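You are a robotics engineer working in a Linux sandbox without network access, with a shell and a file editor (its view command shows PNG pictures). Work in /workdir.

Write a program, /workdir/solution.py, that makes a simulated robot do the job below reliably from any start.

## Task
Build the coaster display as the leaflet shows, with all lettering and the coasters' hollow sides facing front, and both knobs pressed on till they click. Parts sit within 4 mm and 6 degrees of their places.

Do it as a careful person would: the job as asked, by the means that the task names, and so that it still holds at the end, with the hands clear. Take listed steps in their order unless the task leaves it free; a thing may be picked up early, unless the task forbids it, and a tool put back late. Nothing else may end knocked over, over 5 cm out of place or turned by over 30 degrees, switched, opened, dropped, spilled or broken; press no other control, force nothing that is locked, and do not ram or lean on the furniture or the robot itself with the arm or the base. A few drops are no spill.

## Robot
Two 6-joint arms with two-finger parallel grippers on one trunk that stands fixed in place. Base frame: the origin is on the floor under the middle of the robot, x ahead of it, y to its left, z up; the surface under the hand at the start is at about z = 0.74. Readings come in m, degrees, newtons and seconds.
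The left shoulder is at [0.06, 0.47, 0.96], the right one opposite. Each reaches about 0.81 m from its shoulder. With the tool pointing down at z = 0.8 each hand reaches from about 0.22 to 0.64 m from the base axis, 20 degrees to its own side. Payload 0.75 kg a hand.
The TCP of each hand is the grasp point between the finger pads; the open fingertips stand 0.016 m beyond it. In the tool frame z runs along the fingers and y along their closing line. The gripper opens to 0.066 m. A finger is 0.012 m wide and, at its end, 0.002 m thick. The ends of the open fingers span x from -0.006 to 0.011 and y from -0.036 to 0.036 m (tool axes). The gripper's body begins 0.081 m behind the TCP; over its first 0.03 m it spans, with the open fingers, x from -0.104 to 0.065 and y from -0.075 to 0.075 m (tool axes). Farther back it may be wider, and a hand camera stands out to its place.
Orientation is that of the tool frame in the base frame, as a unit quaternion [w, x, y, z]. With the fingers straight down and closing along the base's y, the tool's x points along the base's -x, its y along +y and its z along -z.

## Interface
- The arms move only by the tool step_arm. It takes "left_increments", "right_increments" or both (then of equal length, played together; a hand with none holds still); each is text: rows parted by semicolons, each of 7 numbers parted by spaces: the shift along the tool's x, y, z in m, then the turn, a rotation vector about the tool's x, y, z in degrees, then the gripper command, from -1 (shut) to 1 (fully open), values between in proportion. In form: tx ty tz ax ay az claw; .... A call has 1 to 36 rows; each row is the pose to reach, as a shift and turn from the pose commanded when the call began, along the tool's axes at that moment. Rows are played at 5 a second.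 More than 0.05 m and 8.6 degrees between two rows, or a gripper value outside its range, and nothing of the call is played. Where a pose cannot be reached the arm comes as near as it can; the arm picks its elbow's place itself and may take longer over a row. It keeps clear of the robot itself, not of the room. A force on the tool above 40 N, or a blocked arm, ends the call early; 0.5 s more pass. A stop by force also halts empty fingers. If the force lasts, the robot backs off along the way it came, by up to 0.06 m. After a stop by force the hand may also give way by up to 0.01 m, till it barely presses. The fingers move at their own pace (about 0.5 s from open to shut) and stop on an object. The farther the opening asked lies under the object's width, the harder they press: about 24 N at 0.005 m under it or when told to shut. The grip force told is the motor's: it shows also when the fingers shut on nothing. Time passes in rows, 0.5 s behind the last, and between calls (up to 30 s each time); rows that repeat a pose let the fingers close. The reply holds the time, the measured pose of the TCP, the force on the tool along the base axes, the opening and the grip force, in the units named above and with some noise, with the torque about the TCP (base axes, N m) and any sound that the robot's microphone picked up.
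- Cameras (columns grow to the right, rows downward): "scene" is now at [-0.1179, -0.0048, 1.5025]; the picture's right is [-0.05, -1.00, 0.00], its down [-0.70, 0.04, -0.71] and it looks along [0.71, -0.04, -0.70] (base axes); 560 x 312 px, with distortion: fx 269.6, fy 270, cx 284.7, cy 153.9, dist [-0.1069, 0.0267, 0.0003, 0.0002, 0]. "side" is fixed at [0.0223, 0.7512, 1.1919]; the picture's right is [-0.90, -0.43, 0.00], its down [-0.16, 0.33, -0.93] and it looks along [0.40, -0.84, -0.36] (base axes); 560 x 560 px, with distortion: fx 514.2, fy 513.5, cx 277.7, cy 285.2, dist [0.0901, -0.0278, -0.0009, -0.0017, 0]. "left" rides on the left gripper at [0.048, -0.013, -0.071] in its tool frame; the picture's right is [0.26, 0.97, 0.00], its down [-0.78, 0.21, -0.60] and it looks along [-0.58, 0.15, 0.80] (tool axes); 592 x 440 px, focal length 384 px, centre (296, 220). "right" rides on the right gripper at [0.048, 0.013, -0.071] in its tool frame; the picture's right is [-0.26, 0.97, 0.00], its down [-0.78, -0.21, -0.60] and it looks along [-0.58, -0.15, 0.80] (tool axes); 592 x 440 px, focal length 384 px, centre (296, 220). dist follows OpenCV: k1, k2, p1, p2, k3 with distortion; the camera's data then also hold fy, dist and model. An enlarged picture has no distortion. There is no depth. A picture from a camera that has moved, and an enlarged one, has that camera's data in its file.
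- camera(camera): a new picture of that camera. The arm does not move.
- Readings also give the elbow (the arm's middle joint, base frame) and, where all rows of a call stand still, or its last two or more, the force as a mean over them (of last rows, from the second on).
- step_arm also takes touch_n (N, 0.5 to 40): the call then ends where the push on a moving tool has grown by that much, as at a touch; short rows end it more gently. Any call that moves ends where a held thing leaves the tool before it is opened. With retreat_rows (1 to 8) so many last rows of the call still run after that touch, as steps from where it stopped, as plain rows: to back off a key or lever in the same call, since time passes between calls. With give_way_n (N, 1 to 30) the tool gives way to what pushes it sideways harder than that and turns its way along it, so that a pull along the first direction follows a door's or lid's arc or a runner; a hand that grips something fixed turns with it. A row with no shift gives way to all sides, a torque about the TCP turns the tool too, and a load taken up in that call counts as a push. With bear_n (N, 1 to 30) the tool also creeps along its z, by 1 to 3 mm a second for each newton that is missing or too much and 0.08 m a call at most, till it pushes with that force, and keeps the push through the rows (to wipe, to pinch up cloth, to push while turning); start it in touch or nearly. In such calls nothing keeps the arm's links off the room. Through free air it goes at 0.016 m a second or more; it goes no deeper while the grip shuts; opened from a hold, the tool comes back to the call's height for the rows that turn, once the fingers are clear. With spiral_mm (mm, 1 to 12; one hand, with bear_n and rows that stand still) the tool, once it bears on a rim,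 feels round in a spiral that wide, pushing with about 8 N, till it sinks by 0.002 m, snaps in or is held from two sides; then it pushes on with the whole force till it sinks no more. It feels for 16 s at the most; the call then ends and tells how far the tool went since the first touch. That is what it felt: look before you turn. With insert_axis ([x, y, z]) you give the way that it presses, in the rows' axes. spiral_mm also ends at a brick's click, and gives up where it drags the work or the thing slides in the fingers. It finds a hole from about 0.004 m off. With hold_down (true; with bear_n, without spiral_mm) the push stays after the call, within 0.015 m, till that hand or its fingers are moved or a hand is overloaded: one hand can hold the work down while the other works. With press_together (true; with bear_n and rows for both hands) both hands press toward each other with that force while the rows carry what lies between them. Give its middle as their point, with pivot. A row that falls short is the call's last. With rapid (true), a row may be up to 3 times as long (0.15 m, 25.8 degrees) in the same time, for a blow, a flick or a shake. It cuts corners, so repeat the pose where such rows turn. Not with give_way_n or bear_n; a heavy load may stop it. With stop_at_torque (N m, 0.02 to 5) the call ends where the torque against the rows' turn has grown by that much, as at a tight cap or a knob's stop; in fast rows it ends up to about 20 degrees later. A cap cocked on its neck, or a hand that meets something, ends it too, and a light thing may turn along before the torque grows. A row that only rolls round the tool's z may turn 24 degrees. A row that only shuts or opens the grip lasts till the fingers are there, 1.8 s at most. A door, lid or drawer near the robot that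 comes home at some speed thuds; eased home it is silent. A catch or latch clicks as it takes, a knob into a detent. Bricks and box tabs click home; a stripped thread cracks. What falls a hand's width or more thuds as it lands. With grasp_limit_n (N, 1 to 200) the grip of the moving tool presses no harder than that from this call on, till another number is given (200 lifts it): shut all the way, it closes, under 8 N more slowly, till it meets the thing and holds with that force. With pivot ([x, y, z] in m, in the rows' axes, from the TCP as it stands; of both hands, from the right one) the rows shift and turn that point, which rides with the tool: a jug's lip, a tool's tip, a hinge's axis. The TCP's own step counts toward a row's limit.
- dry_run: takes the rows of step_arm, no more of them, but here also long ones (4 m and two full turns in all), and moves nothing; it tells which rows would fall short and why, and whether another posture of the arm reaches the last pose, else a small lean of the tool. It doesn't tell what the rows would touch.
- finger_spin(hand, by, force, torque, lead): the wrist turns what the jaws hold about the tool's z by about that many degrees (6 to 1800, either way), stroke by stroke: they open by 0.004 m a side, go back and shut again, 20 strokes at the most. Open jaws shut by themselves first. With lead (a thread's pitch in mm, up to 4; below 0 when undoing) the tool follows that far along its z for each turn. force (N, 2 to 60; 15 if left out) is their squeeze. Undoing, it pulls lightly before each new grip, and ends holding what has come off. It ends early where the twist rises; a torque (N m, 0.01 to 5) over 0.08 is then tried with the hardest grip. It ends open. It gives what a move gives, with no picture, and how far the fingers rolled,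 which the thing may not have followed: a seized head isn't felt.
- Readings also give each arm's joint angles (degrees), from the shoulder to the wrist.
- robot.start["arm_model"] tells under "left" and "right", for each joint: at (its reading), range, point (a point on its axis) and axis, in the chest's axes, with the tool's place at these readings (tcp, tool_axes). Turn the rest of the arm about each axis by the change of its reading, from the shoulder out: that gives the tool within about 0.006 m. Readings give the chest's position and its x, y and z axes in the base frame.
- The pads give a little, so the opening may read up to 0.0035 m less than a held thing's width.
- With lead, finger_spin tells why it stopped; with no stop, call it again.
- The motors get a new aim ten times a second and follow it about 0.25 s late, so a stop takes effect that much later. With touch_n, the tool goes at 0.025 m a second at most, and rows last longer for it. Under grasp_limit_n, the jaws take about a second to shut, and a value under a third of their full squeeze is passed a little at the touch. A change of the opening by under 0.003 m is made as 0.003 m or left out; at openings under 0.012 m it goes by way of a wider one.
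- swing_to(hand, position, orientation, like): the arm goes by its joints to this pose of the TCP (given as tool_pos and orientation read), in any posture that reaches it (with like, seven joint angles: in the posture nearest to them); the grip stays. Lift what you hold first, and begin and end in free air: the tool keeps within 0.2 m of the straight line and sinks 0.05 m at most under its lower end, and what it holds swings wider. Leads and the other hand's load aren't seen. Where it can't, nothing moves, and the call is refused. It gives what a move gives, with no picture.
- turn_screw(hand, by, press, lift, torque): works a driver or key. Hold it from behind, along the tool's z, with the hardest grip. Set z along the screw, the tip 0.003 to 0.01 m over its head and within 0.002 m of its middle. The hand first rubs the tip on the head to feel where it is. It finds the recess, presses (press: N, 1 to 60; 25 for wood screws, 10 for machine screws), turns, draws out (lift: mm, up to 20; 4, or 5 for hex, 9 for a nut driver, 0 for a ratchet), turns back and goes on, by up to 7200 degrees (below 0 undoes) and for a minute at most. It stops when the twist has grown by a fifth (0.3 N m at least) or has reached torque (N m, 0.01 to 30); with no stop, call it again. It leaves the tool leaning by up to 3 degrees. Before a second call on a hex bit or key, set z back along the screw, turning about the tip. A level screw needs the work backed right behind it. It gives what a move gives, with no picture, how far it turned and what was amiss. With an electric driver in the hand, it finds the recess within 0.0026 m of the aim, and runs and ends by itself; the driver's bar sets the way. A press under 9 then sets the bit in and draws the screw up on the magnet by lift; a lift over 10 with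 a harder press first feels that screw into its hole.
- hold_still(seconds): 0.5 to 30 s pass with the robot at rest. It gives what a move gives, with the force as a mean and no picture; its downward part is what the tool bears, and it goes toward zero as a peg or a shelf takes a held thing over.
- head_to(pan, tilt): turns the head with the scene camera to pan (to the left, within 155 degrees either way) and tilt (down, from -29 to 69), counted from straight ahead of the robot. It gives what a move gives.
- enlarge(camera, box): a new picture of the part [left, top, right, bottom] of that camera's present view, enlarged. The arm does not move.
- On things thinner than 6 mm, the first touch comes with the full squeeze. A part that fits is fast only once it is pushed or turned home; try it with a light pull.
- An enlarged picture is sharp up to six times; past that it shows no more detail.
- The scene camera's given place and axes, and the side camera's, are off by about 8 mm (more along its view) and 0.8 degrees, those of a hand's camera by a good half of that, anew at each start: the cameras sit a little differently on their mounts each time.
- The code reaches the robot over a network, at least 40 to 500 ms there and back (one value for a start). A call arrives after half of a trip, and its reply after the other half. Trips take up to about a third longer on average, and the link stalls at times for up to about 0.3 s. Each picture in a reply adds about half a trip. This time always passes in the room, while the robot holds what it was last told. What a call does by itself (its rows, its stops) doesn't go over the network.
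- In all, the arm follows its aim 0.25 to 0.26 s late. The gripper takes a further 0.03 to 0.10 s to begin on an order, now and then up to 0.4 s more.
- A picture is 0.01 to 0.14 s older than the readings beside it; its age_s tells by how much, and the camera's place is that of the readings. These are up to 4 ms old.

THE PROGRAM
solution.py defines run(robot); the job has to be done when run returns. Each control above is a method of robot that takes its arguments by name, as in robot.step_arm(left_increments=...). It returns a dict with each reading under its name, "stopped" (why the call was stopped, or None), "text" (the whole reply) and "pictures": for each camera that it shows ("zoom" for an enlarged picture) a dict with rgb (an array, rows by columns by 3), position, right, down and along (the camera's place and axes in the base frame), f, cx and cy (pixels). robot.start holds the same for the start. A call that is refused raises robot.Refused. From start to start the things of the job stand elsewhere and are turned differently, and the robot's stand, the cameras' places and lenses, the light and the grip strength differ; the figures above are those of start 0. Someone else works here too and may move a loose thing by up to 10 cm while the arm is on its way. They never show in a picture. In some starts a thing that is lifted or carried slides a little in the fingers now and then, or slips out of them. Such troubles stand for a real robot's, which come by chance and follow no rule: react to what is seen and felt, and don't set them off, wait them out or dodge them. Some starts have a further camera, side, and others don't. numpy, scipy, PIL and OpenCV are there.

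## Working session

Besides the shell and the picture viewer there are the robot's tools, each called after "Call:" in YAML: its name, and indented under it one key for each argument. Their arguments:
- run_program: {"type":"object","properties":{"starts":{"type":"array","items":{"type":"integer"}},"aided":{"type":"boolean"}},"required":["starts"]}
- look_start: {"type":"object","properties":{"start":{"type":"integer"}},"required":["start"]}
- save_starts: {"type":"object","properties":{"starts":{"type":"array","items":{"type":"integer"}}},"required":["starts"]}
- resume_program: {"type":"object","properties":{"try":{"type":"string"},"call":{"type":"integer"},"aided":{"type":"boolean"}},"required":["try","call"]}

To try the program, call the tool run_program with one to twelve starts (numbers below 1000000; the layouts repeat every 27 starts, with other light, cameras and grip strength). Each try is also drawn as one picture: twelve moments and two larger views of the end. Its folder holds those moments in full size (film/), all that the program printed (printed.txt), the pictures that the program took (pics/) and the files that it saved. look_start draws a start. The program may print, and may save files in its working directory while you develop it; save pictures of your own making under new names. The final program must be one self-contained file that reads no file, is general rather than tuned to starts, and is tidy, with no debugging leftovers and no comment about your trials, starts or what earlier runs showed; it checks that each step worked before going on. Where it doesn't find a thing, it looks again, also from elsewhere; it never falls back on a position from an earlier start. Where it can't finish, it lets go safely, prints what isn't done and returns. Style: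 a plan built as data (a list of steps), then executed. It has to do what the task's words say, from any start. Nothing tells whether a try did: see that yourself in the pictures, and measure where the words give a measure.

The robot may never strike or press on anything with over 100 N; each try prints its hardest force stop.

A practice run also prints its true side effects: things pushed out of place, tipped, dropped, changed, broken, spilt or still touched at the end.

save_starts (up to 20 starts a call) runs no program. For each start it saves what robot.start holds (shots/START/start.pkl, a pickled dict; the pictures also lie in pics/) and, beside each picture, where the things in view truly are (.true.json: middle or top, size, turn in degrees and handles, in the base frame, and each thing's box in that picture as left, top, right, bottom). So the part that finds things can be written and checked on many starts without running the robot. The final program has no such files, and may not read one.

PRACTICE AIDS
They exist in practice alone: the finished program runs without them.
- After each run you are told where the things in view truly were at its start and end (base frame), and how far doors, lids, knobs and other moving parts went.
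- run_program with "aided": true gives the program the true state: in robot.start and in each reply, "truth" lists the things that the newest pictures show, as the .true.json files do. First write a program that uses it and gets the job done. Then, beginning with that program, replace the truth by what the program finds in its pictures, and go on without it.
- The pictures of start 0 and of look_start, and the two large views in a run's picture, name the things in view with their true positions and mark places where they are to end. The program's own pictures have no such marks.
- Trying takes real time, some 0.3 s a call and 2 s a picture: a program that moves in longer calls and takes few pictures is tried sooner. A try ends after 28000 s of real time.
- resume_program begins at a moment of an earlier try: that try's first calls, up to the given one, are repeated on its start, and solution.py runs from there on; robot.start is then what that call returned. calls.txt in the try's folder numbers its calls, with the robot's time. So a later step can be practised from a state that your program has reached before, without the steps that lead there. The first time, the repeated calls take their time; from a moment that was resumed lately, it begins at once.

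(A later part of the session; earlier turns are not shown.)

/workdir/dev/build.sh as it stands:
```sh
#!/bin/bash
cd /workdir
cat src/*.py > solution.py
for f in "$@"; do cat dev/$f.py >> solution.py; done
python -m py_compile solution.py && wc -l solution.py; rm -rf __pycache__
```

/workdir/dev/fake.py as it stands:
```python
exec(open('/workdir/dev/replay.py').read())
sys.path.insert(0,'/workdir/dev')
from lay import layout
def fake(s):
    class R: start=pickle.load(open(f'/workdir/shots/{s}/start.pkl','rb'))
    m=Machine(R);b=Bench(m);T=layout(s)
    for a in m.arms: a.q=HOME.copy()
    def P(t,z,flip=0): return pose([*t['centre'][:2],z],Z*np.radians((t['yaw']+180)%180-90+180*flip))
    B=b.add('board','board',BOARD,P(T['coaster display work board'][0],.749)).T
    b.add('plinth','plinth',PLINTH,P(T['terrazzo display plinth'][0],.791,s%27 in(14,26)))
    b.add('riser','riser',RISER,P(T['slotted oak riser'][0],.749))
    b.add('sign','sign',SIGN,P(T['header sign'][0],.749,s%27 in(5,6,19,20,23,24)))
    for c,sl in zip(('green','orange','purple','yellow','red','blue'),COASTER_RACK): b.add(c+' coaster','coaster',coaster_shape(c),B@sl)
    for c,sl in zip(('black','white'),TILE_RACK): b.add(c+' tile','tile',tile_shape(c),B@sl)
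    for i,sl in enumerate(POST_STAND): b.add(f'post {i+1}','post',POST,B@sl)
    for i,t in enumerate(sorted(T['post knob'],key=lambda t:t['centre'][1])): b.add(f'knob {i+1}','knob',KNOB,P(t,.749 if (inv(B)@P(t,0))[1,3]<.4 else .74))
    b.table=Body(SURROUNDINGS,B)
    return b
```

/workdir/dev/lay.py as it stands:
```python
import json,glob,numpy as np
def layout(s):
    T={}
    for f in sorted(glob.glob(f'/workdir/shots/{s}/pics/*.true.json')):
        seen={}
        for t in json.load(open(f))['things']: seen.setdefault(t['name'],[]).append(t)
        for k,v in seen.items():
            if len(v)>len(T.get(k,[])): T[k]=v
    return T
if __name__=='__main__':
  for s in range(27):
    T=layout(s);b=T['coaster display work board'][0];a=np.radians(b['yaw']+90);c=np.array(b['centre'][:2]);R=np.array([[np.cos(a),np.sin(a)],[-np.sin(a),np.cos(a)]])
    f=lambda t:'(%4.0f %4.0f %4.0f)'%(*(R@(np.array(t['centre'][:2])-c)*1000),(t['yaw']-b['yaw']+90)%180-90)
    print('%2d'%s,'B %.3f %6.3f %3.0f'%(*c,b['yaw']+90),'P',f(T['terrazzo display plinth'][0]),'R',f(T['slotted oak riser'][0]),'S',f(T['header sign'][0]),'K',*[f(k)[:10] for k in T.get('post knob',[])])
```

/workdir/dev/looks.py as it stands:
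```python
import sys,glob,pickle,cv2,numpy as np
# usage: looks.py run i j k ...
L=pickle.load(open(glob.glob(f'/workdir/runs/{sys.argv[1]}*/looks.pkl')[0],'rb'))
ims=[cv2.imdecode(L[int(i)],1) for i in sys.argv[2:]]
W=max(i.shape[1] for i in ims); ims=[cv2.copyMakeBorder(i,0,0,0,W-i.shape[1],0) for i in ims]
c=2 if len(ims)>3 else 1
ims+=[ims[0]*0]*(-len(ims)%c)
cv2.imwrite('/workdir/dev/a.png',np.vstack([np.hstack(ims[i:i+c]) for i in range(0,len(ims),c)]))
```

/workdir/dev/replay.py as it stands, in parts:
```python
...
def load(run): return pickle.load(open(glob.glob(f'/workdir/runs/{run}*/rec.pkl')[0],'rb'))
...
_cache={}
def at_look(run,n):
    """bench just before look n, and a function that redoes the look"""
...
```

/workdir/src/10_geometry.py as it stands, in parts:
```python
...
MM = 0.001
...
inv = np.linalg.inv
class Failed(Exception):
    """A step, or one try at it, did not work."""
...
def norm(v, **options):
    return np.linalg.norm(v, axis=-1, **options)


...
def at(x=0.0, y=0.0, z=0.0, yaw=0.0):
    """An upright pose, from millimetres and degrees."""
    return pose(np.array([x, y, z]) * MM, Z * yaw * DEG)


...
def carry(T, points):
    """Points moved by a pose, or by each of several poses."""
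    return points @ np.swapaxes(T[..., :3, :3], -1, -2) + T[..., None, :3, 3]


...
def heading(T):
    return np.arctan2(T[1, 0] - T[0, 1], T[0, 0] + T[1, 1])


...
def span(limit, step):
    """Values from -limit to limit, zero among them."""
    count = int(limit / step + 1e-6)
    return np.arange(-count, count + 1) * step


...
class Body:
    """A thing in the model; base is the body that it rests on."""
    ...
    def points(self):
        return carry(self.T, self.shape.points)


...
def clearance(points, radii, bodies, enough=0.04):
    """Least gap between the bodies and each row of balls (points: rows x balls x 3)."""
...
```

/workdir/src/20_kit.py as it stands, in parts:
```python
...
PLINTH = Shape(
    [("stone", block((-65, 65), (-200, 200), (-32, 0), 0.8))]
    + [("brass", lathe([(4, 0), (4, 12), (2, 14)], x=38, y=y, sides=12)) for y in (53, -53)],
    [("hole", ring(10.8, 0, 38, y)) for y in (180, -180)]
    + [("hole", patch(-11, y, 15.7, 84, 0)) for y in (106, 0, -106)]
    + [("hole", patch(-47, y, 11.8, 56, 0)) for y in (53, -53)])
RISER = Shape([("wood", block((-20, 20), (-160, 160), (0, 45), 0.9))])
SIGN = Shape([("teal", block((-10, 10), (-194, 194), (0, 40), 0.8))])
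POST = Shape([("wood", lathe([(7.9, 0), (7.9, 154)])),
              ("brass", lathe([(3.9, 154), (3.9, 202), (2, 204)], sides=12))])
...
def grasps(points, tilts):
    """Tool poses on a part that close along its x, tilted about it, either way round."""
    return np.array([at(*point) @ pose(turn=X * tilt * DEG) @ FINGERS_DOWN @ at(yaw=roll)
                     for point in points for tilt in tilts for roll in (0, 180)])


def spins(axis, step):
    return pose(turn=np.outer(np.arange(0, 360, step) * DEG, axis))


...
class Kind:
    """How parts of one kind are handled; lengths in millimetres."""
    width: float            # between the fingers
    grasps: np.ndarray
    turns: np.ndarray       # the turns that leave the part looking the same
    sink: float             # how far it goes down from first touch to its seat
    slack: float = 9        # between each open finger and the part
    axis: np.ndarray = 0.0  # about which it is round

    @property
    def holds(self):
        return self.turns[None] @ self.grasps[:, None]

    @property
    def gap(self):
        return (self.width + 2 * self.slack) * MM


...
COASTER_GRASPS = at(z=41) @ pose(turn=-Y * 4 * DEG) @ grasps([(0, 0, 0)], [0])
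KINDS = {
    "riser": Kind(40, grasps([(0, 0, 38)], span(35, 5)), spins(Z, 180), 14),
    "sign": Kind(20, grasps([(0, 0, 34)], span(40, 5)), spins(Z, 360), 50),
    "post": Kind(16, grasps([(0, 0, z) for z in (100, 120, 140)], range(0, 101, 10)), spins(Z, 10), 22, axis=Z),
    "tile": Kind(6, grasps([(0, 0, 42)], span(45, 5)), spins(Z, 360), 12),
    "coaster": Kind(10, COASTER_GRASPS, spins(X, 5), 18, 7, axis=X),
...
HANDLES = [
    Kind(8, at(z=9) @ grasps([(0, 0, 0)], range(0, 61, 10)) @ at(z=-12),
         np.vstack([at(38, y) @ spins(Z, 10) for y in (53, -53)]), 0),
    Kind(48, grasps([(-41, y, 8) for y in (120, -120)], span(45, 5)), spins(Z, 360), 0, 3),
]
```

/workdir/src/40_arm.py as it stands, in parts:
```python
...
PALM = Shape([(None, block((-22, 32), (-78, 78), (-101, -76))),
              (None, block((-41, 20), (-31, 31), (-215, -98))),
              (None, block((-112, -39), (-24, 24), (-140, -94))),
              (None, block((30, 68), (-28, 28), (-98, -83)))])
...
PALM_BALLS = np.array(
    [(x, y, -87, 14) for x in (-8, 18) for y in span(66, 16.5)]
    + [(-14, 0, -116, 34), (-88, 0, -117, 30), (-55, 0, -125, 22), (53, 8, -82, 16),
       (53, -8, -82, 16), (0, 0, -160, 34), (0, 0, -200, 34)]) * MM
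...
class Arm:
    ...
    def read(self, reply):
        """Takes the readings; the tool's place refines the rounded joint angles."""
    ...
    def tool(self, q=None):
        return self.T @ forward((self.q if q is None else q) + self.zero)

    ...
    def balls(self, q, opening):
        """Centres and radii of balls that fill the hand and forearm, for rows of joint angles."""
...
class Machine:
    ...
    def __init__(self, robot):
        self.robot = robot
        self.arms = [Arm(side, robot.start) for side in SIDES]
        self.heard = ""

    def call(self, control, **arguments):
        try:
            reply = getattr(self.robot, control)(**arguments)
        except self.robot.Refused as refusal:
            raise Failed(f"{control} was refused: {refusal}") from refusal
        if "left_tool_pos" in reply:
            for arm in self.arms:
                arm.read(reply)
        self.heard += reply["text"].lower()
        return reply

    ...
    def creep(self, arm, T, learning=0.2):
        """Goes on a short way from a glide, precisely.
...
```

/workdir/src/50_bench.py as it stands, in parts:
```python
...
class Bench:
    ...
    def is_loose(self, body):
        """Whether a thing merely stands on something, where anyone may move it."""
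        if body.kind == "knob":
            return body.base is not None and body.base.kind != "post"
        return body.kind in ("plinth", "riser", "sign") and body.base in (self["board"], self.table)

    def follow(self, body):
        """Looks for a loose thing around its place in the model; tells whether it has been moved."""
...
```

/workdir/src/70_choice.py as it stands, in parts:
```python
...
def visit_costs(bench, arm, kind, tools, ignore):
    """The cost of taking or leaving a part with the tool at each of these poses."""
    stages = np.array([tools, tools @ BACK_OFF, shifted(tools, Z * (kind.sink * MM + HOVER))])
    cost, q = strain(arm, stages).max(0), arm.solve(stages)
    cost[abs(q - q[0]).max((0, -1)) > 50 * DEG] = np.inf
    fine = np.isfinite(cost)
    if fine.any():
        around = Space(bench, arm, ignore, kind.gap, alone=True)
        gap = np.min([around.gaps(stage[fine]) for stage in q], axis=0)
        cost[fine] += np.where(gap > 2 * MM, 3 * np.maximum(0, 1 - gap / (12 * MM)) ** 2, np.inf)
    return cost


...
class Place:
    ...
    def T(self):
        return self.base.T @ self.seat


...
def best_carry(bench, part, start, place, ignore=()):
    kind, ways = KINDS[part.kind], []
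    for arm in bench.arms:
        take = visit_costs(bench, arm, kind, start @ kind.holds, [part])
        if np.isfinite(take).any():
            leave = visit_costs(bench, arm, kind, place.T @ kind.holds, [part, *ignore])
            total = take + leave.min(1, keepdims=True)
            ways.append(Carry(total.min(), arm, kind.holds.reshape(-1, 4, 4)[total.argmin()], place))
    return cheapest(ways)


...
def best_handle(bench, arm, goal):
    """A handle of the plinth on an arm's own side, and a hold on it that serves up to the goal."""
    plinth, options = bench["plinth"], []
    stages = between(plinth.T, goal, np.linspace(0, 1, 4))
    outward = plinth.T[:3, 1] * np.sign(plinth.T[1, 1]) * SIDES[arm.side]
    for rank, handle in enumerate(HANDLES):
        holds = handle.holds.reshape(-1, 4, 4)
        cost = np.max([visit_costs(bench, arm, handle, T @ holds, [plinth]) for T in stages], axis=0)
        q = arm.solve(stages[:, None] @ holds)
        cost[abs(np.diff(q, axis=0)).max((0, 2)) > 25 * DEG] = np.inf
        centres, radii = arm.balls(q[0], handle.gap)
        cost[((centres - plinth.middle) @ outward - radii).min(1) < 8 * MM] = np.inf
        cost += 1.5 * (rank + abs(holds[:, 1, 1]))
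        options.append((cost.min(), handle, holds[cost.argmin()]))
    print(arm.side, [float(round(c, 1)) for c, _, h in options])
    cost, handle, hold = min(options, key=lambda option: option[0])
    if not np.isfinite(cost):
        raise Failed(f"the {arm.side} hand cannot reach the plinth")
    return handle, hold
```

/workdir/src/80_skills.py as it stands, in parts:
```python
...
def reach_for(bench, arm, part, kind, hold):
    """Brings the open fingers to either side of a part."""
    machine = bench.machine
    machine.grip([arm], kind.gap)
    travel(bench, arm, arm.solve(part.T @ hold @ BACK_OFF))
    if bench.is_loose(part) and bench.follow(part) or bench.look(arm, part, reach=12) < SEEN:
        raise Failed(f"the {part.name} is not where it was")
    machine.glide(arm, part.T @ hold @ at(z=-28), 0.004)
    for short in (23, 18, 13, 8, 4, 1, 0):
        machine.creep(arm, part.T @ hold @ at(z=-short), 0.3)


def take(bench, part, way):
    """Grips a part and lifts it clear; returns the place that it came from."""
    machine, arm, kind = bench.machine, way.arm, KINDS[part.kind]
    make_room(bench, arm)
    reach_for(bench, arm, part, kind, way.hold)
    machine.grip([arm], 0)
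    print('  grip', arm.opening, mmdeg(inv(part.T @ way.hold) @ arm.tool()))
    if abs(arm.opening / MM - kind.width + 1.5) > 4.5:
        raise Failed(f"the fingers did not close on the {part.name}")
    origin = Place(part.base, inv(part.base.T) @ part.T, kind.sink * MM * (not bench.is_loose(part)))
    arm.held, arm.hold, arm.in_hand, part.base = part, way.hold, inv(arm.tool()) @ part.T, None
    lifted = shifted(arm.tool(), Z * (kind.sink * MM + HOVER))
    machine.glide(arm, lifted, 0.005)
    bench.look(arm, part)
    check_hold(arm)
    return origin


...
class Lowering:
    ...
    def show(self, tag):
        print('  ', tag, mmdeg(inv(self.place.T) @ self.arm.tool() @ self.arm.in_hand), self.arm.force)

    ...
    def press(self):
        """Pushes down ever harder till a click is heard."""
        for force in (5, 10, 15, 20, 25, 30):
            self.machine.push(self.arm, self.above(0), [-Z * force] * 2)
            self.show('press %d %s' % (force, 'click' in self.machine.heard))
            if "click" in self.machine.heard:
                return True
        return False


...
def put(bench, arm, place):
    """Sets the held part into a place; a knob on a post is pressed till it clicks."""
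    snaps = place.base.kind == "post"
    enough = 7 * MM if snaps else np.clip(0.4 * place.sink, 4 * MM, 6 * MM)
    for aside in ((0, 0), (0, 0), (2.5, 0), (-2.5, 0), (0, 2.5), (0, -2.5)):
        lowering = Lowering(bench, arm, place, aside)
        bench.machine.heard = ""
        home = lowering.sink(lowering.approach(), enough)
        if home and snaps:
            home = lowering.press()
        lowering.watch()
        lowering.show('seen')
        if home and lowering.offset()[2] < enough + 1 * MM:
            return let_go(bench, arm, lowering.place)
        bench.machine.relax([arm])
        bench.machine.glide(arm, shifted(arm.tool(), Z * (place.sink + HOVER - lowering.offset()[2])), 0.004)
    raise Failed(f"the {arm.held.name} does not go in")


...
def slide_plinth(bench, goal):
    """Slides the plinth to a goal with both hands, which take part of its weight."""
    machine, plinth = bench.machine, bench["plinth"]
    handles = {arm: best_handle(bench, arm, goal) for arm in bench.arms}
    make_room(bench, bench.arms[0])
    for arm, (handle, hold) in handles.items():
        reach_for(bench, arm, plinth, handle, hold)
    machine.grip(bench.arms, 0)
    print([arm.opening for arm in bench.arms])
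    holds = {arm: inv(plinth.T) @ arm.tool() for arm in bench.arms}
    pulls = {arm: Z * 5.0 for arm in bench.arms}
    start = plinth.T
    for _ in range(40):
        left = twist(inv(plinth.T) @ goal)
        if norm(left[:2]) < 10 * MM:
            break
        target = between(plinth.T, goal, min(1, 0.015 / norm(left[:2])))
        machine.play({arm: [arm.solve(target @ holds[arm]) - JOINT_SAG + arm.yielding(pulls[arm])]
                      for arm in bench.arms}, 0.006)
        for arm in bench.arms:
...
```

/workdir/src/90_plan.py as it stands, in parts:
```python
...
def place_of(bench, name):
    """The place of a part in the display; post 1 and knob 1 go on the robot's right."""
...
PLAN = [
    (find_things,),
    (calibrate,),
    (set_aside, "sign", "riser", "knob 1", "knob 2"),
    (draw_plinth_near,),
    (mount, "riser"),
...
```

```bash
cd /workdir && cat > dev/x.py <<'EOF'
exec(open('/workdir/dev/replay.py').read())
s,L=load('020_start3')
for i in range(146,164):
    n,k,r=L[i]; print(i,n,[len(v.split(';')) for v in k.values() if isinstance(v,str)],r.get('left_wrist_force'),r.get('left_tool_pos'),r.get('left_opening'),r.get('left_orientation'))
s,L=load('020_start0')
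for i in range(736,770):
    n,k,r=L[i]; print(i,n,[len(v.split(';')) for v in k.values() if isinstance(v,str)],r.get('left_wrist_force'),r.get('left_tool_pos'),r.get('left_opening'),[t['centre'] for t in r.get('truth',[]) if 'knob' in t['name']] if n!='step_arm' else '')
EOF
python dev/x.py | cut -c1-200; sed -i 's/{sys.argv\[1\]}\*/{sys.argv[1]}*/' dev/looks.py; python dev/looks.py 020_start3 12 13; cp dev/a.png dev/b.png; python dev/looks.py 020_start0 88 89;  python -c "
import cv2,numpy as np
a,b=cv2.imread('dev/a.png'),cv2.imread('dev/b.png'); cv2.imwrite('dev/a.png',np.hstack([b,a]))"
```

```text
146 step_arm [11] [-0.1, 0.4, 1.0] [0.2504, 0.4701, 1.0973] 0.0659 [0.005, 0.002, 1.0, -0.001]
147 step_arm [4] [-1.4, -0.8, -1.4] [0.2499, 0.4701, 1.0973] 0.026 [0.003, 0.002, 1.0, -0.001]
148 step_arm [24] [0.1, -1.2, 0.9] [0.5548, 0.0961, 0.8274] 0.026 [0.262, 0.701, -0.519, 0.412]
149 enlarge [1] None None None None
150 camera [1] None None None None
151 enlarge [1] None None None None
152 step_arm [7] [-4.4, 2.8, 1.9] [0.5585, 0.084, 0.8117] 0.026 [0.259, 0.707, -0.517, 0.408]
153 step_arm [4] [-4.2, 3.2, 0.7] [0.5626, 0.0808, 0.8112] 0.026 [0.256, 0.7, -0.527, 0.407]
154 step_arm [4] [-7.2, 5.7, 4.1] [0.5664, 0.0811, 0.8087] 0.026 [0.253, 0.703, -0.524, 0.409]
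155 step_arm [4] [-8.4, 8.6, 6.4] [0.5726, 0.082, 0.8061] 0.026 [0.254, 0.707, -0.517, 0.41]
156 step_arm [4] [-8.6, 10.0, 5.8] [0.5764, 0.0834, 0.8038] 0.026 [0.254, 0.712, -0.51, 0.411]
157 step_arm [4] [-7.9, 11.7, 6.5] [0.5813, 0.0844, 0.8016] 0.026 [0.25, 0.713, -0.507, 0.414]
158 step_arm [4] [-11.2, 15.2, 9.5] [0.5845, 0.0851, 0.7999] 0.026 [0.247, 0.717, -0.504, 0.414]
159 step_arm [4] [-11.7, 14.5, 7.1] [0.5859, 0.0852, 0.7992] 0.026 [0.247, 0.717, -0.503, 0.414]
160 step_arm [4] [-10.8, 14.5, 6.9] [0.5861, 0.0851, 0.7992] 0.026 [0.247, 0.717, -0.503, 0.414]
161 step_arm [17] [-8.8, 11.7, 6.5] [0.5864, 0.085, 0.7992] 0.026 [0.247, 0.717, -0.503, 0.414]
162 enlarge [1] None None None None
163 camera [1] None None None None
736 step_arm [4] [2.8, -3.3, -1.2] [0.4106, 0.0246, 0.9844] 0.0435 
737 step_arm [26] [1.8, -0.1, 1.3] [0.452, 0.2587, 0.8216] 0.0435 
738 enlarge [1] None None None [[0.426, 0.332, 0.762], [0.44, 0.258, 0.762]]
739 camera [1] None None None [[0.426, 0.332, 0.762], [0.44, 0.258, 0.762]]
740 enlarge [1] None None None [[0.426, 0.332, 0.762], [0.44, 0.258, 0.762]]
741 step_arm [7] [1.3, -1.0, 1.0] [0.4465, 0.2555, 0.8007] 0.0435 
742 step_arm [4] [-0.4, 0.6, 1.5] [0.4431, 0.2571, 0.7937] 0.0435 
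743 step_arm [4] [-0.4, -0.5, 1.8] [0.4432, 0.2568, 0.7908] 0.0435 
744 step_arm [4] [-0.4, -0.2, 1.0] [0.4433, 0.2571, 0.7866] 0.0435 
745 step_arm [4] [1.8, 0.1, 1.8] [0.442, 0.2569, 0.7811] 0.0435 
746 step_arm [4] [-0.2, -0.5, 0.4] [0.4416, 0.2568, 0.7771] 0.0435 
747 step_arm [4] [-2.7, 0.3, 1.5] [0.439, 0.2574, 0.7727] 0.0435 
748 step_arm [4] [-2.4, 0.2, 0.8] [0.4398, 0.2572, 0.7721] 0.0435 
749 step_arm [4] [-0.3, -0.1, 0.0] [0.4404, 0.257, 0.7716] 0.0 
750 step_arm [3] [-0.4, -0.2, -0.5] [0.4403, 0.257, 0.7716] 0.0 
751 step_arm [4] [-1.3, 1.3, -0.1] [0.4404, 0.257, 0.7715] 0.014 
752 step_arm [8] [0.1, -0.3, -2.7] [0.447, 0.2579, 0.8125] 0.014 
753 swing_to [1] [-2.2, 0.5, -0.1] [0.4471, 0.2581, 0.8127] 0.014 [[0.426, 0.332, 0.762], [0.389, 0.264, 0.762]]
754 step_arm [13] [2.0, -0.8, 2.0] [0.253, 0.4721, 1.0972] 0.014 
755 step_arm [2] [2.1, -1.3, 1.9] [0.2529, 0.4721, 1.0971] 0.014 
756 enlarge [1] None None None [[0.426, 0.332, 0.762], [0.389, 0.264, 0.762]]
757 enlarge [1] None None None [[0.426, 0.332, 0.762], [0.389, 0.264, 0.762]]
758 enlarge [1] None None None [[0.426, 0.332, 0.762], [0.389, 0.264, 0.762]]
759 enlarge [1] None None None [[0.426, 0.332, 0.762], [0.389, 0.264, 0.762]]
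760 enlarge [1] None None None [[0.426, 0.332, 0.762], [0.389, 0.264, 0.762]]
761 enlarge [1] None None None [[0.426, 0.332, 0.762], [0.389, 0.264, 0.762]]
762 enlarge [1] None None None [[0.426, 0.332, 0.762], [0.389, 0.264, 0.762]]
763 enlarge [1] None None None [[0.426, 0.332, 0.762], [0.389, 0.264, 0.762]]
764 enlarge [1] None None None [[0.426, 0.332, 0.762], [0.389, 0.264, 0.762]]
765 step_arm [4] [1.2, -0.7, 0.6] [0.2518, 0.4723, 1.0965] 0.043 
766 step_arm [29] [3.7, -2.3, -2.0] [0.3826, 0.2679, 0.8131] 0.043 
767 enlarge [1] None None None [[0.426, 0.332, 0.762], [0.389, 0.264, 0.762]]
768 camera [1] None None None [[0.426, 0.332, 0.762], [0.389, 0.264, 0.762]]
769 enlarge [1] None None None [[0.426, 0.332, 0.762], [0.389, 0.264, 0.762]]
```

View /workdir/dev/a.png

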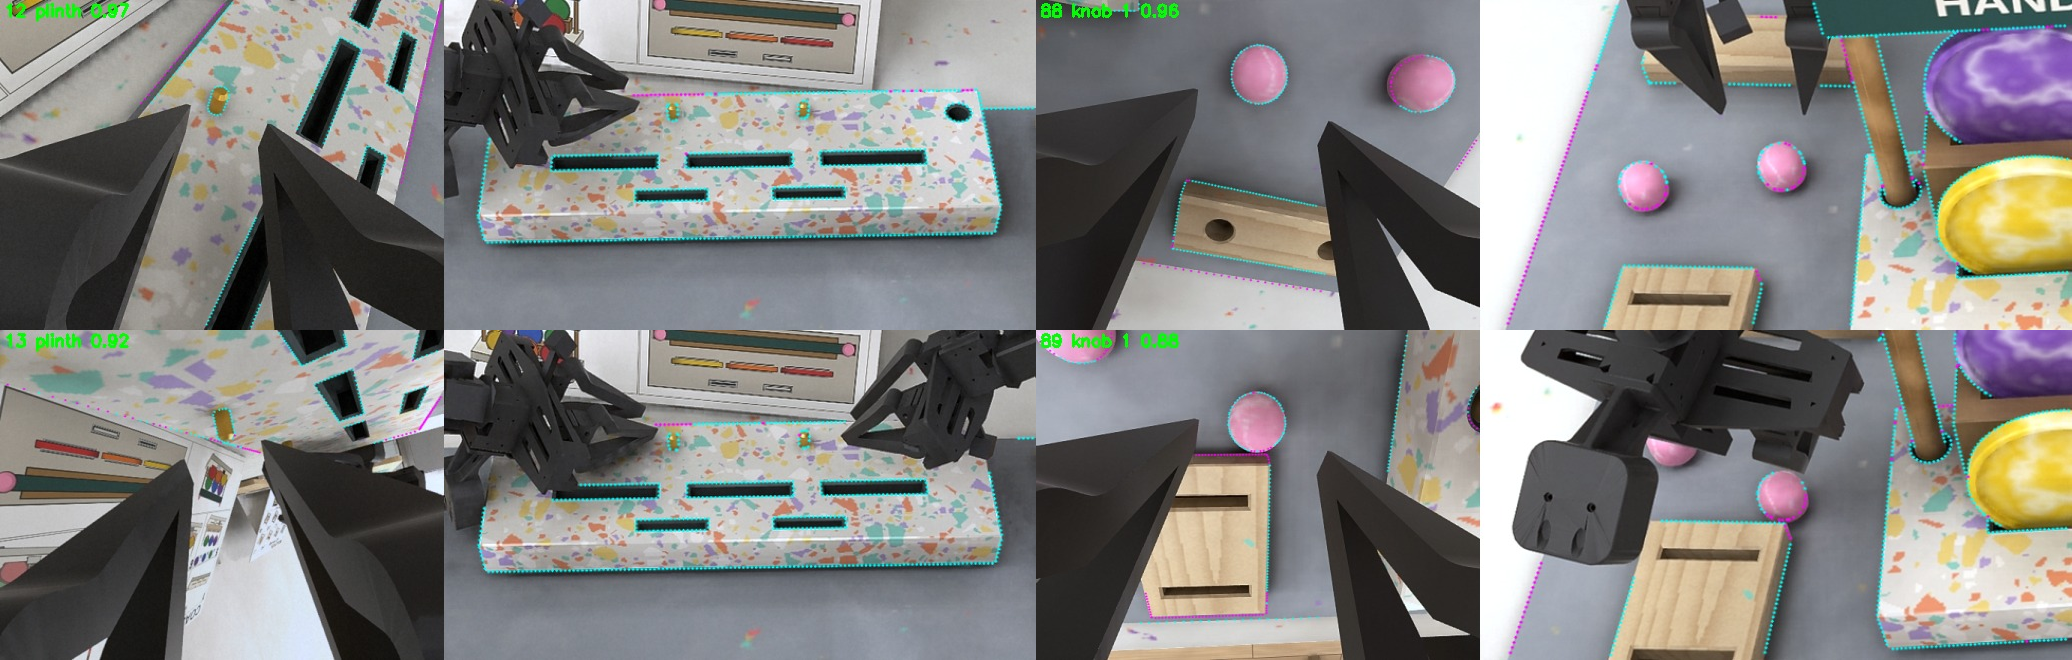

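```bash
cd /workdir && cat > dev/x.py <<'EOF'
exec(open('/workdir/dev/replay.py').read())
b,arm,part,a,k=at_look('020_start3',13)
arm=b.arms[0]; L=_cache['020_start3'][0].log
ob=list(b.things.values())+[b.table]
for i in (148,152,153,154,155,157,160):
    arm.read(L[i][2]); T=arm.tool()
    c,rad=arm.balls(arm.q[None],0.026)
    g=np.array([[clearance(c[:,j:j+1],rad[j:j+1],[t])[0] for j in range(len(rad))] for t in ob])
    t,j=np.unravel_index(g.argmin(),g.shape)
    P=carry(T,PALM.points); gp=np.array([[clearance(p[None,None],np.zeros(1),[t])[0] for p in P] for t in ob]); t2,j2=np.unravel_index(gp.argmin(),gp.shape)
    print(i,ob[t].name,j,'%.1f'%(g.min()*1e3),'| palm',ob[t2].name,PALM.points[j2]/MM,'%.1f'%(gp.min()*1e3), 'tcp',carry(inv(b['plinth'].T),T[None,:3,3])[0]/MM, L[i][2]['left_wrist_force'],L[i][2]['left_moment'])
print((inv(b['plinth'].T)@T)[:3,:3])
print(carry(inv(b['plinth'].T)@T,PALM.points[16:24])/MM)
EOF
python dev/x.py | cut -c1-200; grep -n "cad" -l -r dev | head; cat dev/cad.py | head -20
```

```text
148 plinth 73 11.0 | palm plinth [-112.   24.  -94.] 18.2 tcp [21.27 97.29 42.34] [0.1, -1.2, 0.9] [-0.05, 0.02, 0.03]
152 plinth 73 -7.8 | palm plinth [-112.   24.  -94.] 5.9 tcp [24.68 85.11 26.44] [-4.4, 2.8, 1.9] [-0.05, 0.02, -0.01]
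153 plinth 73 -9.2 | palm plinth [-112.   24.  -94.] 4.5 tcp [28.44 81.83 25.88] [-4.2, 3.2, 0.7] [-0.02, -0.01, -0.03]
154 plinth 73 -10.8 | palm plinth [-112.   24.  -94.] 4.2 tcp [32.17 82.06 23.26] [-7.2, 5.7, 4.1] [0.39, 0.18, 0.07]
155 plinth 73 -10.7 | palm plinth [-112.   24.  -94.] 3.8 tcp [38.33 82.97 20.69] [-8.4, 8.6, 6.4] [0.57, 0.26, -0.01]
157 plinth 73 -9.7 | palm plinth [-112.   24.  -94.] 4.6 tcp [47.08 85.25 16.05] [-7.9, 11.7, 6.5] [0.73, 0.5, -0.18]
160 plinth 73 -9.7 | palm plinth [-112.   24.  -94.] 5.9 tcp [51.79 85.87 13.55] [-10.8, 14.5, 6.9] [0.75, 0.42, -0.05]
[[ 0.19 -0.92  0.33]
 [-0.47 -0.38 -0.8 ]
 [ 0.86 -0.   -0.51]]
[[  6.14 259.04 -11.98]
 [ 21.43 222.44 -35.28]
 [-38.2  240.66 -12.21]
 [-22.91 204.06 -35.51]
 [ 20.02 224.76  50.96]
 [ 35.31 188.16  27.66]
 [-24.32 206.38  50.73]
 [ -9.03 169.78  27.43]]
dev/ba1.py
dev/ba0.py
from eng import *
D=dict(pt=.030,hx=.04,hy=.18,hr=.011,sx=-.009,sy=.106,sw=.016,sl=.084,tx=-.045,ty=.053,tw=.012,tl=.056,px=.04,py=.053,pr=.004,ph=.014,
 rw=.04,rh=.045,rsw=.012,rsl=.080,rsy=.106,gl=.388,gw=.02,gh=.04,ghy=.18,ghr=.0045,
 cx0=-.155,cx1=.155,cy0=-.372,cy1=-.252,ch=.018,sx0=.095,sx1=.135,sy0=.245,sy1=.365,sh=.02,tx0=-.145,tx1=-.045,ty0=.268,ty1=.342,th=.016,
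 bx=.17,by=.4,bt=.009,pw=.065,pl=.2,rl=.16,cr=.05,ct=.005,postr=.008,posth=.15,tipr=.0035,tl2=.025,tw2=.003,th2=.021,kr=.0125,kh=.0135,kb=.008)
def shapes(d):
    class O:pass
    o=O();o.__dict__.update(d);S={}
    S['plinth']=Shape([('any',box([-o.pw,o.pw],[-o.pl,o.pl],[-o.pt,0]))]+[('any',lathe([(o.pr,0),(o.pr,o.ph-.002),(o.pr-.002,o.ph)],16,(o.px,s*o.py))) for s in(1,-1)],
       [('dark',ring(o.hr,0,24,(o.hx,s*o.hy))) for s in(1,-1)]+[('dark',rectangle(o.sx,s*o.sy,o.sw,o.sl,0)) for s in(1,0,-1)]+[('dark',rectangle(o.tx,s*o.ty,o.tw,o.tl,0)) for s in(1,-1)])
    S['riser']=Shape([('any',box([-o.rw/2,o.rw/2],[-o.rl,o.rl],[0,o.rh]))],[('dark',rectangle(0,s*o.rsy,o.rsw,o.rsl,o.rh-0.002)) for s in(1,0,-1)][:0])
    S['sign']=Shape([('any',box([-o.gw/2,o.gw/2],[-o.gl/2,o.gl/2],[0,o.gh]))])
    S['board']=Shape([('any',box([-o.bx,o.bx],[-o.by,o.by],[-o.bt,0])),('any',box([o.cx0,o.cx1],[o.cy0,o.cy1],[0,o.ch])),('any',box([o.sx0,o.sx1],[o.sy0,o.sy1],[0,o.sh])),('any',box([o.tx0,o.tx1],[o.ty0,o.ty1],[0,o.th]))])
    S['coaster']=Shape([('any',lathe([(o.cr,-o.ct),(o.cr,o.ct)],48)[:,[2,0,1]])])
    S['post']=Shape([('any',lathe([(o.postr,0),(o.postr,o.posth)])),('any',lathe([(o.tipr,o.posth),(o.tipr,.202),(.002,.204)],16))])
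    S['tile']=Shape([('any',box([-o.tw2,o.tw2],[-o.tl2,o.tl2],[-o.th2,o.th2]))])
    S['knob']=Shape([('any',lathe([(o.kr*np.sin(a)+1e-4,o.kh*(1+np.cos(a))) for a in np.linspace(0.1,2.6,10)]))])
    return S
```

```bash
cd /workdir && python - <<'EOF'
def sub(f,a,b):
    s=open(f).read(); assert s.count(a)==1,(f,a,s.count(a)); open(f,'w').write(s.replace(a,b))
F='src/80_skills.py'
sub(F,'''            self.show('press %d %s' % (force, 'click' in self.machine.heard))
            if "click" in self.machine.heard:
''','''            self.show('press %d' % force)
            if self.machine.clicked:
''')
sub(F,'bench.machine.heard = ""','bench.machine.clicked = False')
sub(F,'''        machine.creep(arm, part.T @ hold @ at(z=-short), 0.3)
''','''        goal = part.T @ hold @ at(z=-short)
        machine.creep(arm, goal, 0.3)
        if norm((goal - arm.tool())[:3, 3]) > (5 + short / 2) * MM:
            raise Failed(f"the {arm.side} hand does not get to the {part.name}")
    if bench.is_loose(part) and bench.follow(part):
        raise Failed(f"the {part.name} has been moved")


def check_grip(arm, part, kind):
    if abs(arm.opening / MM - kind.width + 1.5) > 4.5:
        raise Failed(f"the {arm.side} hand did not close on the {part.name}")
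''')
sub(F,'''    if abs(arm.opening / MM - kind.width + 1.5) > 4.5:
        raise Failed(f"the fingers did not close on the {part.name}")
''','''    check_grip(arm, part, kind)
''')
sub(F,'''    print([arm.opening for arm in bench.arms])
''','''    print([arm.opening for arm in bench.arms])
    for arm, (handle, _) in handles.items():
        check_grip(arm, plinth, handle)
''')
F='src/40_arm.py'
sub(F,'self.heard = ""','self.clicked = False')
sub(F,'''        self.heard += reply["text"].lower()
''','''        sounds = reply["text"].lower().partition("heard:")[2].split("\\n")[0]
        self.clicked |= "snap" in sounds or "click" in sounds
''')
F='src/70_choice.py'
sub(F,'''        holds = handle.holds.reshape(-1, 4, 4)
''','''        holds = handle.holds.reshape(-1, 4, 4)
        holds = holds[clearance(carry(plinth.T @ holds, PALM_BALLS[:, :3]), PALM_BALLS[:, 3], [plinth]) > 4 * MM]
''')
EOF
cat > dev/x.py <<'EOF'
exec(open('/workdir/dev/fake.py').read())
for n,k,s in (('riser',KINDS['riser'],RISER),('sign',KINDS['sign'],SIGN),('post',KINDS['post'],POST),('pin',HANDLES[0],PLINTH),('wall',HANDLES[1],PLINTH)):
    h=k.turns[0]@k.grasps
    g=clearance(carry(h,PALM_BALLS[:,:3]),PALM_BALLS[:,3],[Body(s,np.eye(4))])
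    print(n,[(int(round(np.degrees(np.arccos(-x[2,2])))),int(y*1e3)) for x,y in zip(h,g) if y<0.015])
EOF
python dev/x.py
cat > dev/feas.py <<'EOF'
exec(open('/workdir/dev/fake.py').read())
from multiprocessing import Pool
real=print
def one(s):
    global move,slide_plinth,print
    out=[]; print=lambda *a:None
    b=fake(s)
    def move(bench,part,way):
        if not np.isfinite(way.cost): out.append('!!'+part.name); return
        if way.cost>2 or way.place.base.kind in('board','') or part.kind=='knob': out.append('%s %s %.1f'%(part.name.replace(' ','')[:5],way.arm.side[0],way.cost))
        part.T,part.base=way.place.T,way.place.base
    def slide_plinth(bench,goal):
        for arm in bench.arms:
            try:
                h,hold=best_handle(bench,arm,goal); out.append('%s%d'%('pin' if h is HANDLES[0] else 'WALL',round(np.degrees(np.arccos(-hold[2,2])))))
            except Failed: out.append('!!plinth')
        bench['plinth'].T=goal
    for action,*names in PLAN[2:-1]:
        if action is mount and b[names[0]].kind != "knob":
            source = np.mean([b[name].T[1, 3] for name in names])
            names.sort(key=lambda name: -abs(place_of(b, name).T[1, 3] - source))
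        for a in [[n] for n in names] or [[]]: action(b,*a)
    return '%d: '%s+', '.join(out)
with Pool(8) as p:
    for l in p.imap(one,[int(a) for a in sys.argv[1:]] or range(27)): real(l)
EOF
nproc; time OMP_NUM_THREADS=1 python dev/feas.py
```

```text
riser [(35, 13), (35, 8), (35, 8), (35, 13)]
sign [(40, 6), (40, -2), (35, 14), (35, 9), (35, 9), (35, 14), (40, -2), (40, 6)]
post [(0, -17), (0, -17), (10, -15), (10, -21), (20, -5), (20, -9), (30, -10), (30, 6), (40, -5), (40, 12), (50, 10), (0, -7), (0, -7), (10, -9), (10, -8), (20, -3), (20, 3), (30, -1), (30, 13), (40, 1), (50, 10), (0, 9), (0, 8), (10, 10), (10, 9), (20, 9), (20, 14)]
pin [(50, -5), (50, -1), (60, -32), (60, -11)]
wall [(40, 11), (45, -1), (45, 12), (45, 12), (45, -1), (40, 11)]
2
0: sign r 0.2, riser r 0.1, pin30, pin40, knob1 l 4.4, knob1 r 2.7, knob2 l 0.8
1: sign l 0.2, riser r 0.1, pin40, pin40, knob1 l 4.4, knob1 r 2.7, knob2 l 0.8
2: sign l 0.2, riser r 0.1, pin30, pin40, knob1 l 4.4, knob1 r 2.7, knob2 l 0.8
3: sign l 0.2, riser r 0.1, pin40, pin50, knob1 l 4.4, knob1 r 2.7, knob2 l 0.8
4: sign l 0.8, riser r 0.5, WALL25, WALL20, post1 l 2.1, knob1 l 3.4, knob1 r 1.7, knob2 l 0.8
5: sign l 0.2, riser r 0.1, pin30, pin40, knob1 l 4.4, knob1 r 2.7, knob2 l 0.8
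6: sign l 0.1, riser l 0.1, pin30, WALL30, knob1 l 2.7, knob2 l 0.8
7: sign l 0.2, riser r 0.1, pin30, pin40, knob1 l 4.4, knob1 r 2.7, knob2 l 0.8
8: !!sign, !!riser, !!plinth, !!plinth, !!riser, !!sign, knob1 l 4.3, knob1 r 2.8, knob2 l 0.8
9: sign r 0.1, riser r 0.1, pin40, pin20, knob1 l 4.3, knob1 r 2.6, knob2 l 0.8
10: sign l 0.7, riser r 0.1, WALL35, pin40, knob1 l 3.4, knob1 r 0.9, knob2 l 0.8
11: !!sign, !!riser, pin40, pin30, !!riser, !!sign, knob1 l 7.9, knob1 r 1.0, knob2 l 0.8
12: sign r 0.2, riser l 0.1, pin30, pin40, knob1 l 4.4, knob1 r 2.7, knob2 l 0.8
13: sign r 0.2, riser r 0.1, knob1 l 1.5, pin40, pin40, knob1 l 4.4, knob1 r 2.7, knob2 l 0.8
14: sign r 1.7, riser r 0.2, pin40, pin20, knob1 l 3.6, knob2 l 0.8
15: sign l 0.2, riser r 0.1, pin30, pin30, knob1 l 4.4, knob1 r 2.7, knob2 l 0.8
16: sign r 0.1, riser r 0.1, WALL35, pin40, knob1 l 3.9, knob1 r 2.2, knob2 l 0.8
17: sign r 0.1, riser r 0.1, WALL25, pin40, knob1 l 4.0, knob1 r 2.3, knob2 l 0.8
18: sign l 0.2, riser l 0.1, pin30, WALL25, knob1 l 4.4, knob2 l 0.8
19: sign r 0.2, riser r 0.1, knob1 l 1.5, pin40, pin40, knob1 l 4.4, knob1 r 2.7, knob2 l 0.8
20: sign l 0.2, riser r 0.1, pin30, pin40, knob1 l 4.4, knob1 r 2.7, knob2 l 0.8
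21: sign r 0.3, riser r 0.1, knob1 l 1.5, WALL15, WALL20, knob1 l 4.4, knob1 r 2.7, knob2 l 0.8
22: sign r 0.2, riser r 0.1, knob1 l 1.5, WALL35, pin40, knob1 l 4.0, knob1 r 2.3, knob2 l 0.8
23: sign r 0.2, riser l 0.1, pin40, pin30, knob1 l 4.4, knob1 r 2.7, knob2 l 0.8
24: sign r 1.7, riser r 0.3, knob1 l 1.5, WALL35, WALL15, post1 l 2.5, knob1 l 3.5, knob1 r 1.8, knob2 l 0.8
25: sign r 0.2, riser l 1.8, pin30, pin40, knob1 l 4.4, knob1 r 2.7, knob2 l 0.8
26: sign r 0.1, riser r 1.2, pin40, pin30, white l 2.5, knob1 l 6.5, knob1 r 2.3, knob2 l 0.8
real	1m42.542s
user	3m17.710s
sys	0m3.717s
```

```bash
cd /workdir && python - <<'EOF'
def sub(f,a,b):
    s=open(f).read(); assert s.count(a)==1,(f,a,s.count(a)); open(f,'w').write(s.replace(a,b))
F='src/20_kit.py'
sub(F,'span(40, 5)), spins(Z, 360), 50)','span(35, 5)), spins(Z, 360), 50)')
sub(F,'Kind(16, grasps([(0, 0, z) for z in (100, 120, 140)], range(0, 101, 10)), spins','Kind(16, POST_GRASPS, spins')
sub(F,'KINDS = {','''POST_GRASPS = np.vstack([grasps([(0, 0, 140)], range(0, 101, 10)),
                         grasps([(0, 0, 100), (0, 0, 120)], range(60, 101, 10))])
KINDS = {''')
EOF
cat dev/lay.py; cat > dev/x.py <<'EOF'
exec(open('/workdir/dev/fake.py').read())
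for s in range(27):
    b=fake(s); B=b['board'].T
    f=lambda T:'(%4.0f %4.0f %4.0f)'%(*(T[:2,3]/MM),np.degrees(heading(T)))
    print('%2d'%s,f(B),*[n[0]+f(inv(B)@b[n].T) for n in ('plinth','riser','sign')],*['k(%4.0f %4.0f)'%tuple((inv(B)@b[n].T)[:2,3]/MM) for n in ('knob 1','knob 2')])
EOF
python dev/x.py
```

```text
import json,glob,numpy as np
def layout(s):
    T={}
    for f in sorted(glob.glob(f'/workdir/shots/{s}/pics/*.true.json')):
        seen={}
        for t in json.load(open(f))['things']: seen.setdefault(t['name'],[]).append(t)
        for k,v in seen.items():
            if len(v)>len(T.get(k,[])): T[k]=v
    return T
if __name__=='__main__':
  for s in range(27):
    T=layout(s);b=T['coaster display work board'][0];a=np.radians(b['yaw']+90);c=np.array(b['centre'][:2]);R=np.array([[np.cos(a),np.sin(a)],[-np.sin(a),np.cos(a)]])
    f=lambda t:'(%4.0f %4.0f %4.0f)'%(*(R@(np.array(t['centre'][:2])-c)*1000),(t['yaw']-b['yaw']+90)%180-90)
    print('%2d'%s,'B %.3f %6.3f %3.0f'%(*c,b['yaw']+90),'P',f(T['terrazzo display plinth'][0]),'R',f(T['slotted oak riser'][0]),'S',f(T['header sign'][0]),'K',*[f(k)[:10] for k in T.get('post knob',[])])
 0 ( 412  -12   -1) p(  85   -1    0) r( -34  -82   -4) s(-120   -0    0) k(  24  269) k(  10  344)
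 1 ( 472   -5    0) p(  85    1    0) r( -40    0    0) s(-120    0    0) k(  24  250) k(   6  380)
 2 ( 416    0    1) p(  85   -0   -0) r( -40   -0   -0) s(-120    0   -0) k(   6  241) k(  25  340)
 3 ( 461    2    1) p(  85   -0   -0) r( -40   -0   -0) s(-120   -1   -0) k(  25  270) k(  25  315)
 4 ( 502   -5    2) p(  85   -1    0) r( -40    0    0) s(-120    0    0) k(  28  247) k(  28  339)
 5 ( 407   -1    0) p(  85    0    0) r( -40   -1    0) s(-130   27 -167) k(  24  270) k(  31  359)
 6 ( 454   87   -1) p(  85   -1    0) r( -40    0    0) s(-108   45 -177) k(  40  231) k(  25  339)
 7 ( 418  -14    1) p(  85   -0   -0) r( -40    1   -0) s(-120    1   -0) k(  27  271) k( -10  444)
 8 ( 468   -9   -1) p(  85   -1    0) r( -76   55    0) s(-120    1    0) k(  43  268) k(  47  385)
 9 ( 411  -53   -1) p(  85    0    0) r( -45   17   -7) s(-120   -0    0) k(  25  270) k(  25  340)
10 ( 492  -33    0) p(  85    0    0) r( -40    0    0) s(-123   24    9) k(  23  282) k(  39  384)
11 ( 412  -45    0) p(  85    1    0) r( -77   38    0) s(-120   -1    0) k(  37  268) k(  47  382)
12 ( 414   16    0) p(  85    0    0) r( -54   18    6) s(-120    0    0) k(  35  232) k(  42  349)
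13 ( 442  -25    0) p(  85   -1    0) r( -40    0    0) s(-120    1    0) k(  16  229) k(  15  395)
14 ( 461  -41   -1) p(  79   31  174) r( -40   -1    0) s( -96   -1   -4) k(  23  270) k(   8  354)
15 ( 405  -27    1) p(  85   -0   -0) r( -40   -0   -0) s(-120    0   -0) k(  26  270) k(  12  315)
16 ( 474  -75   -1) p(  85    0    0) r( -40    0    0) s(-166   46   -1) k(  24  251) k(  38  351)
17 ( 459  -56    1) p(  85   -0   -0) r( -40   -0   -0) s(-120    0   -0) k(  26  270) k(  25  319)
18 ( 470   57   -1) p(  85   -1    0) r( -40    0    0) s(-120    1    0) k(  19  249) k(  26  356)
19 ( 448  -37   -1) p(  85   -1    0) r( -37  -70    3) s(-125   38 -169) k(  27  244) k(  10  395)
20 ( 420   12    0) p(  85    1    0) r( -40    0    0) s(-109  -11  179) k(  43  243) k(  33  396)
21 ( 415   -2    0) p( 152   14   -1) r( -52  -63    4) s(-120    0    0) k(  34  199) k(  46  351)
22 ( 470  -74   -2) p(  85   -1   -0) r( -40   -0   -0) s(-130   74  -13) k(  11  243) k(  -4  444)
23 ( 406  -25    0) p(  85   -1    0) r( -40    0    0) s(-121   14  170) k(   8  262) k(  21  322)
24 ( 505  -39    0) p(  85   -1    0) r( -40    0    0) s(-126   19  175) k(  13  235) k(  21  389)
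25 ( 412    1    0) p(  85    0    0) r( -22   44   -3) s( -98   10    1) k(  24  270) k(  26  390)
26 ( 507  -55    1) p(  67    8  177) r( -46  -75    2) s(-120   -1   -0) k(  31  280) k(  31  387)
```

```bash
cd /workdir && python - <<'EOF'
def sub(f,a,b):
    s=open(f).read(); assert s.count(a)==1,(f,a,s.count(a)); open(f,'w').write(s.replace(a,b))
F='src/20_kit.py'
sub(F,'Kind(40, grasps([(0, 0, 38)], span(35, 5)), spins(Z, 180), 14)','Kind(40, grasps([(0, 0, 38), (0, 0, 49)], span(35, 5)), spins(Z, 180), 14, 5, shallow=0.1)')
sub(F,'Kind(20, grasps([(0, 0, 34)], span(35, 5)), spins(Z, 360), 50)','Kind(20, grasps([(0, 0, 34), (0, 0, 44)], span(35, 5)), spins(Z, 360), 50, 5, shallow=0.1)')
sub(F,'''about which it is round
''','''about which it is round
    shallow: float = 0.0    # the cost of each millimetre by which a grasp is higher than the first
''')
F='src/70_choice.py'
sub(F,'''            total = take + leave.min(1, keepdims=True)
''','''            higher = (kind.grasps[:, 2, 3] - kind.grasps[0, 2, 3]) / MM
            total = take + leave.min(1, keepdims=True) + kind.shallow * higher[:, None]
''')
sub(F,'''        cost[fine] += np.where(gap > 2 * MM, 3 * np.maximum(0, 1 - gap / (12 * MM)) ** 2, np.inf)
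''','''        tightness = 3 * np.maximum(0, 1 - gap / (12 * MM)) ** 2 + 3 * np.maximum(0, 2 - gap / MM)
        cost[fine] += np.where(gap > -2 * MM, tightness, np.inf)
''')
sub('src/90_plan.py','(set_aside, "sign", "riser", "knob 1", "knob 2")','(set_aside, "riser", "sign", "knob 1", "knob 2")')
EOF
OMP_NUM_THREADS=1 python dev/feas.py 8 11 14 24 25 26 6 22; dev/build.sh debug t3
```

```text
8: riser l 2.2, sign r 0.2, WALL15, pin40, knob1 l 4.5, knob1 r 2.8, knob2 l 0.8
11: riser r 2.5, sign l 0.2, pin40, pin30, knob1 l 4.4, knob1 r 2.7, knob2 l 0.8
14: riser r 0.1, sign r 0.1, pin40, pin20, knob1 l 3.6, knob2 l 0.8
24: riser r 0.2, sign l 2.2, knob1 l 1.5, WALL35, WALL15, post1 l 2.5, knob1 l 3.5, knob1 r 1.8, knob2 l 0.8
25: riser l 0.6, sign r 0.2, pin30, pin40, knob1 l 4.4, knob1 r 2.7, knob2 l 0.8
26: riser r 0.3, sign r 0.2, pin40, pin30, white l 2.5, knob1 l 6.5, knob1 r 2.3, knob2 l 0.8
6: riser l 0.1, sign l 0.2, pin30, WALL30, knob1 l 2.7, knob2 l 0.8
22: riser r 0.1, sign r 0.6, knob1 l 1.5, WALL35, pin40, knob1 l 4.0, knob1 r 2.3, knob2 l 0.8
1767 solution.py
```

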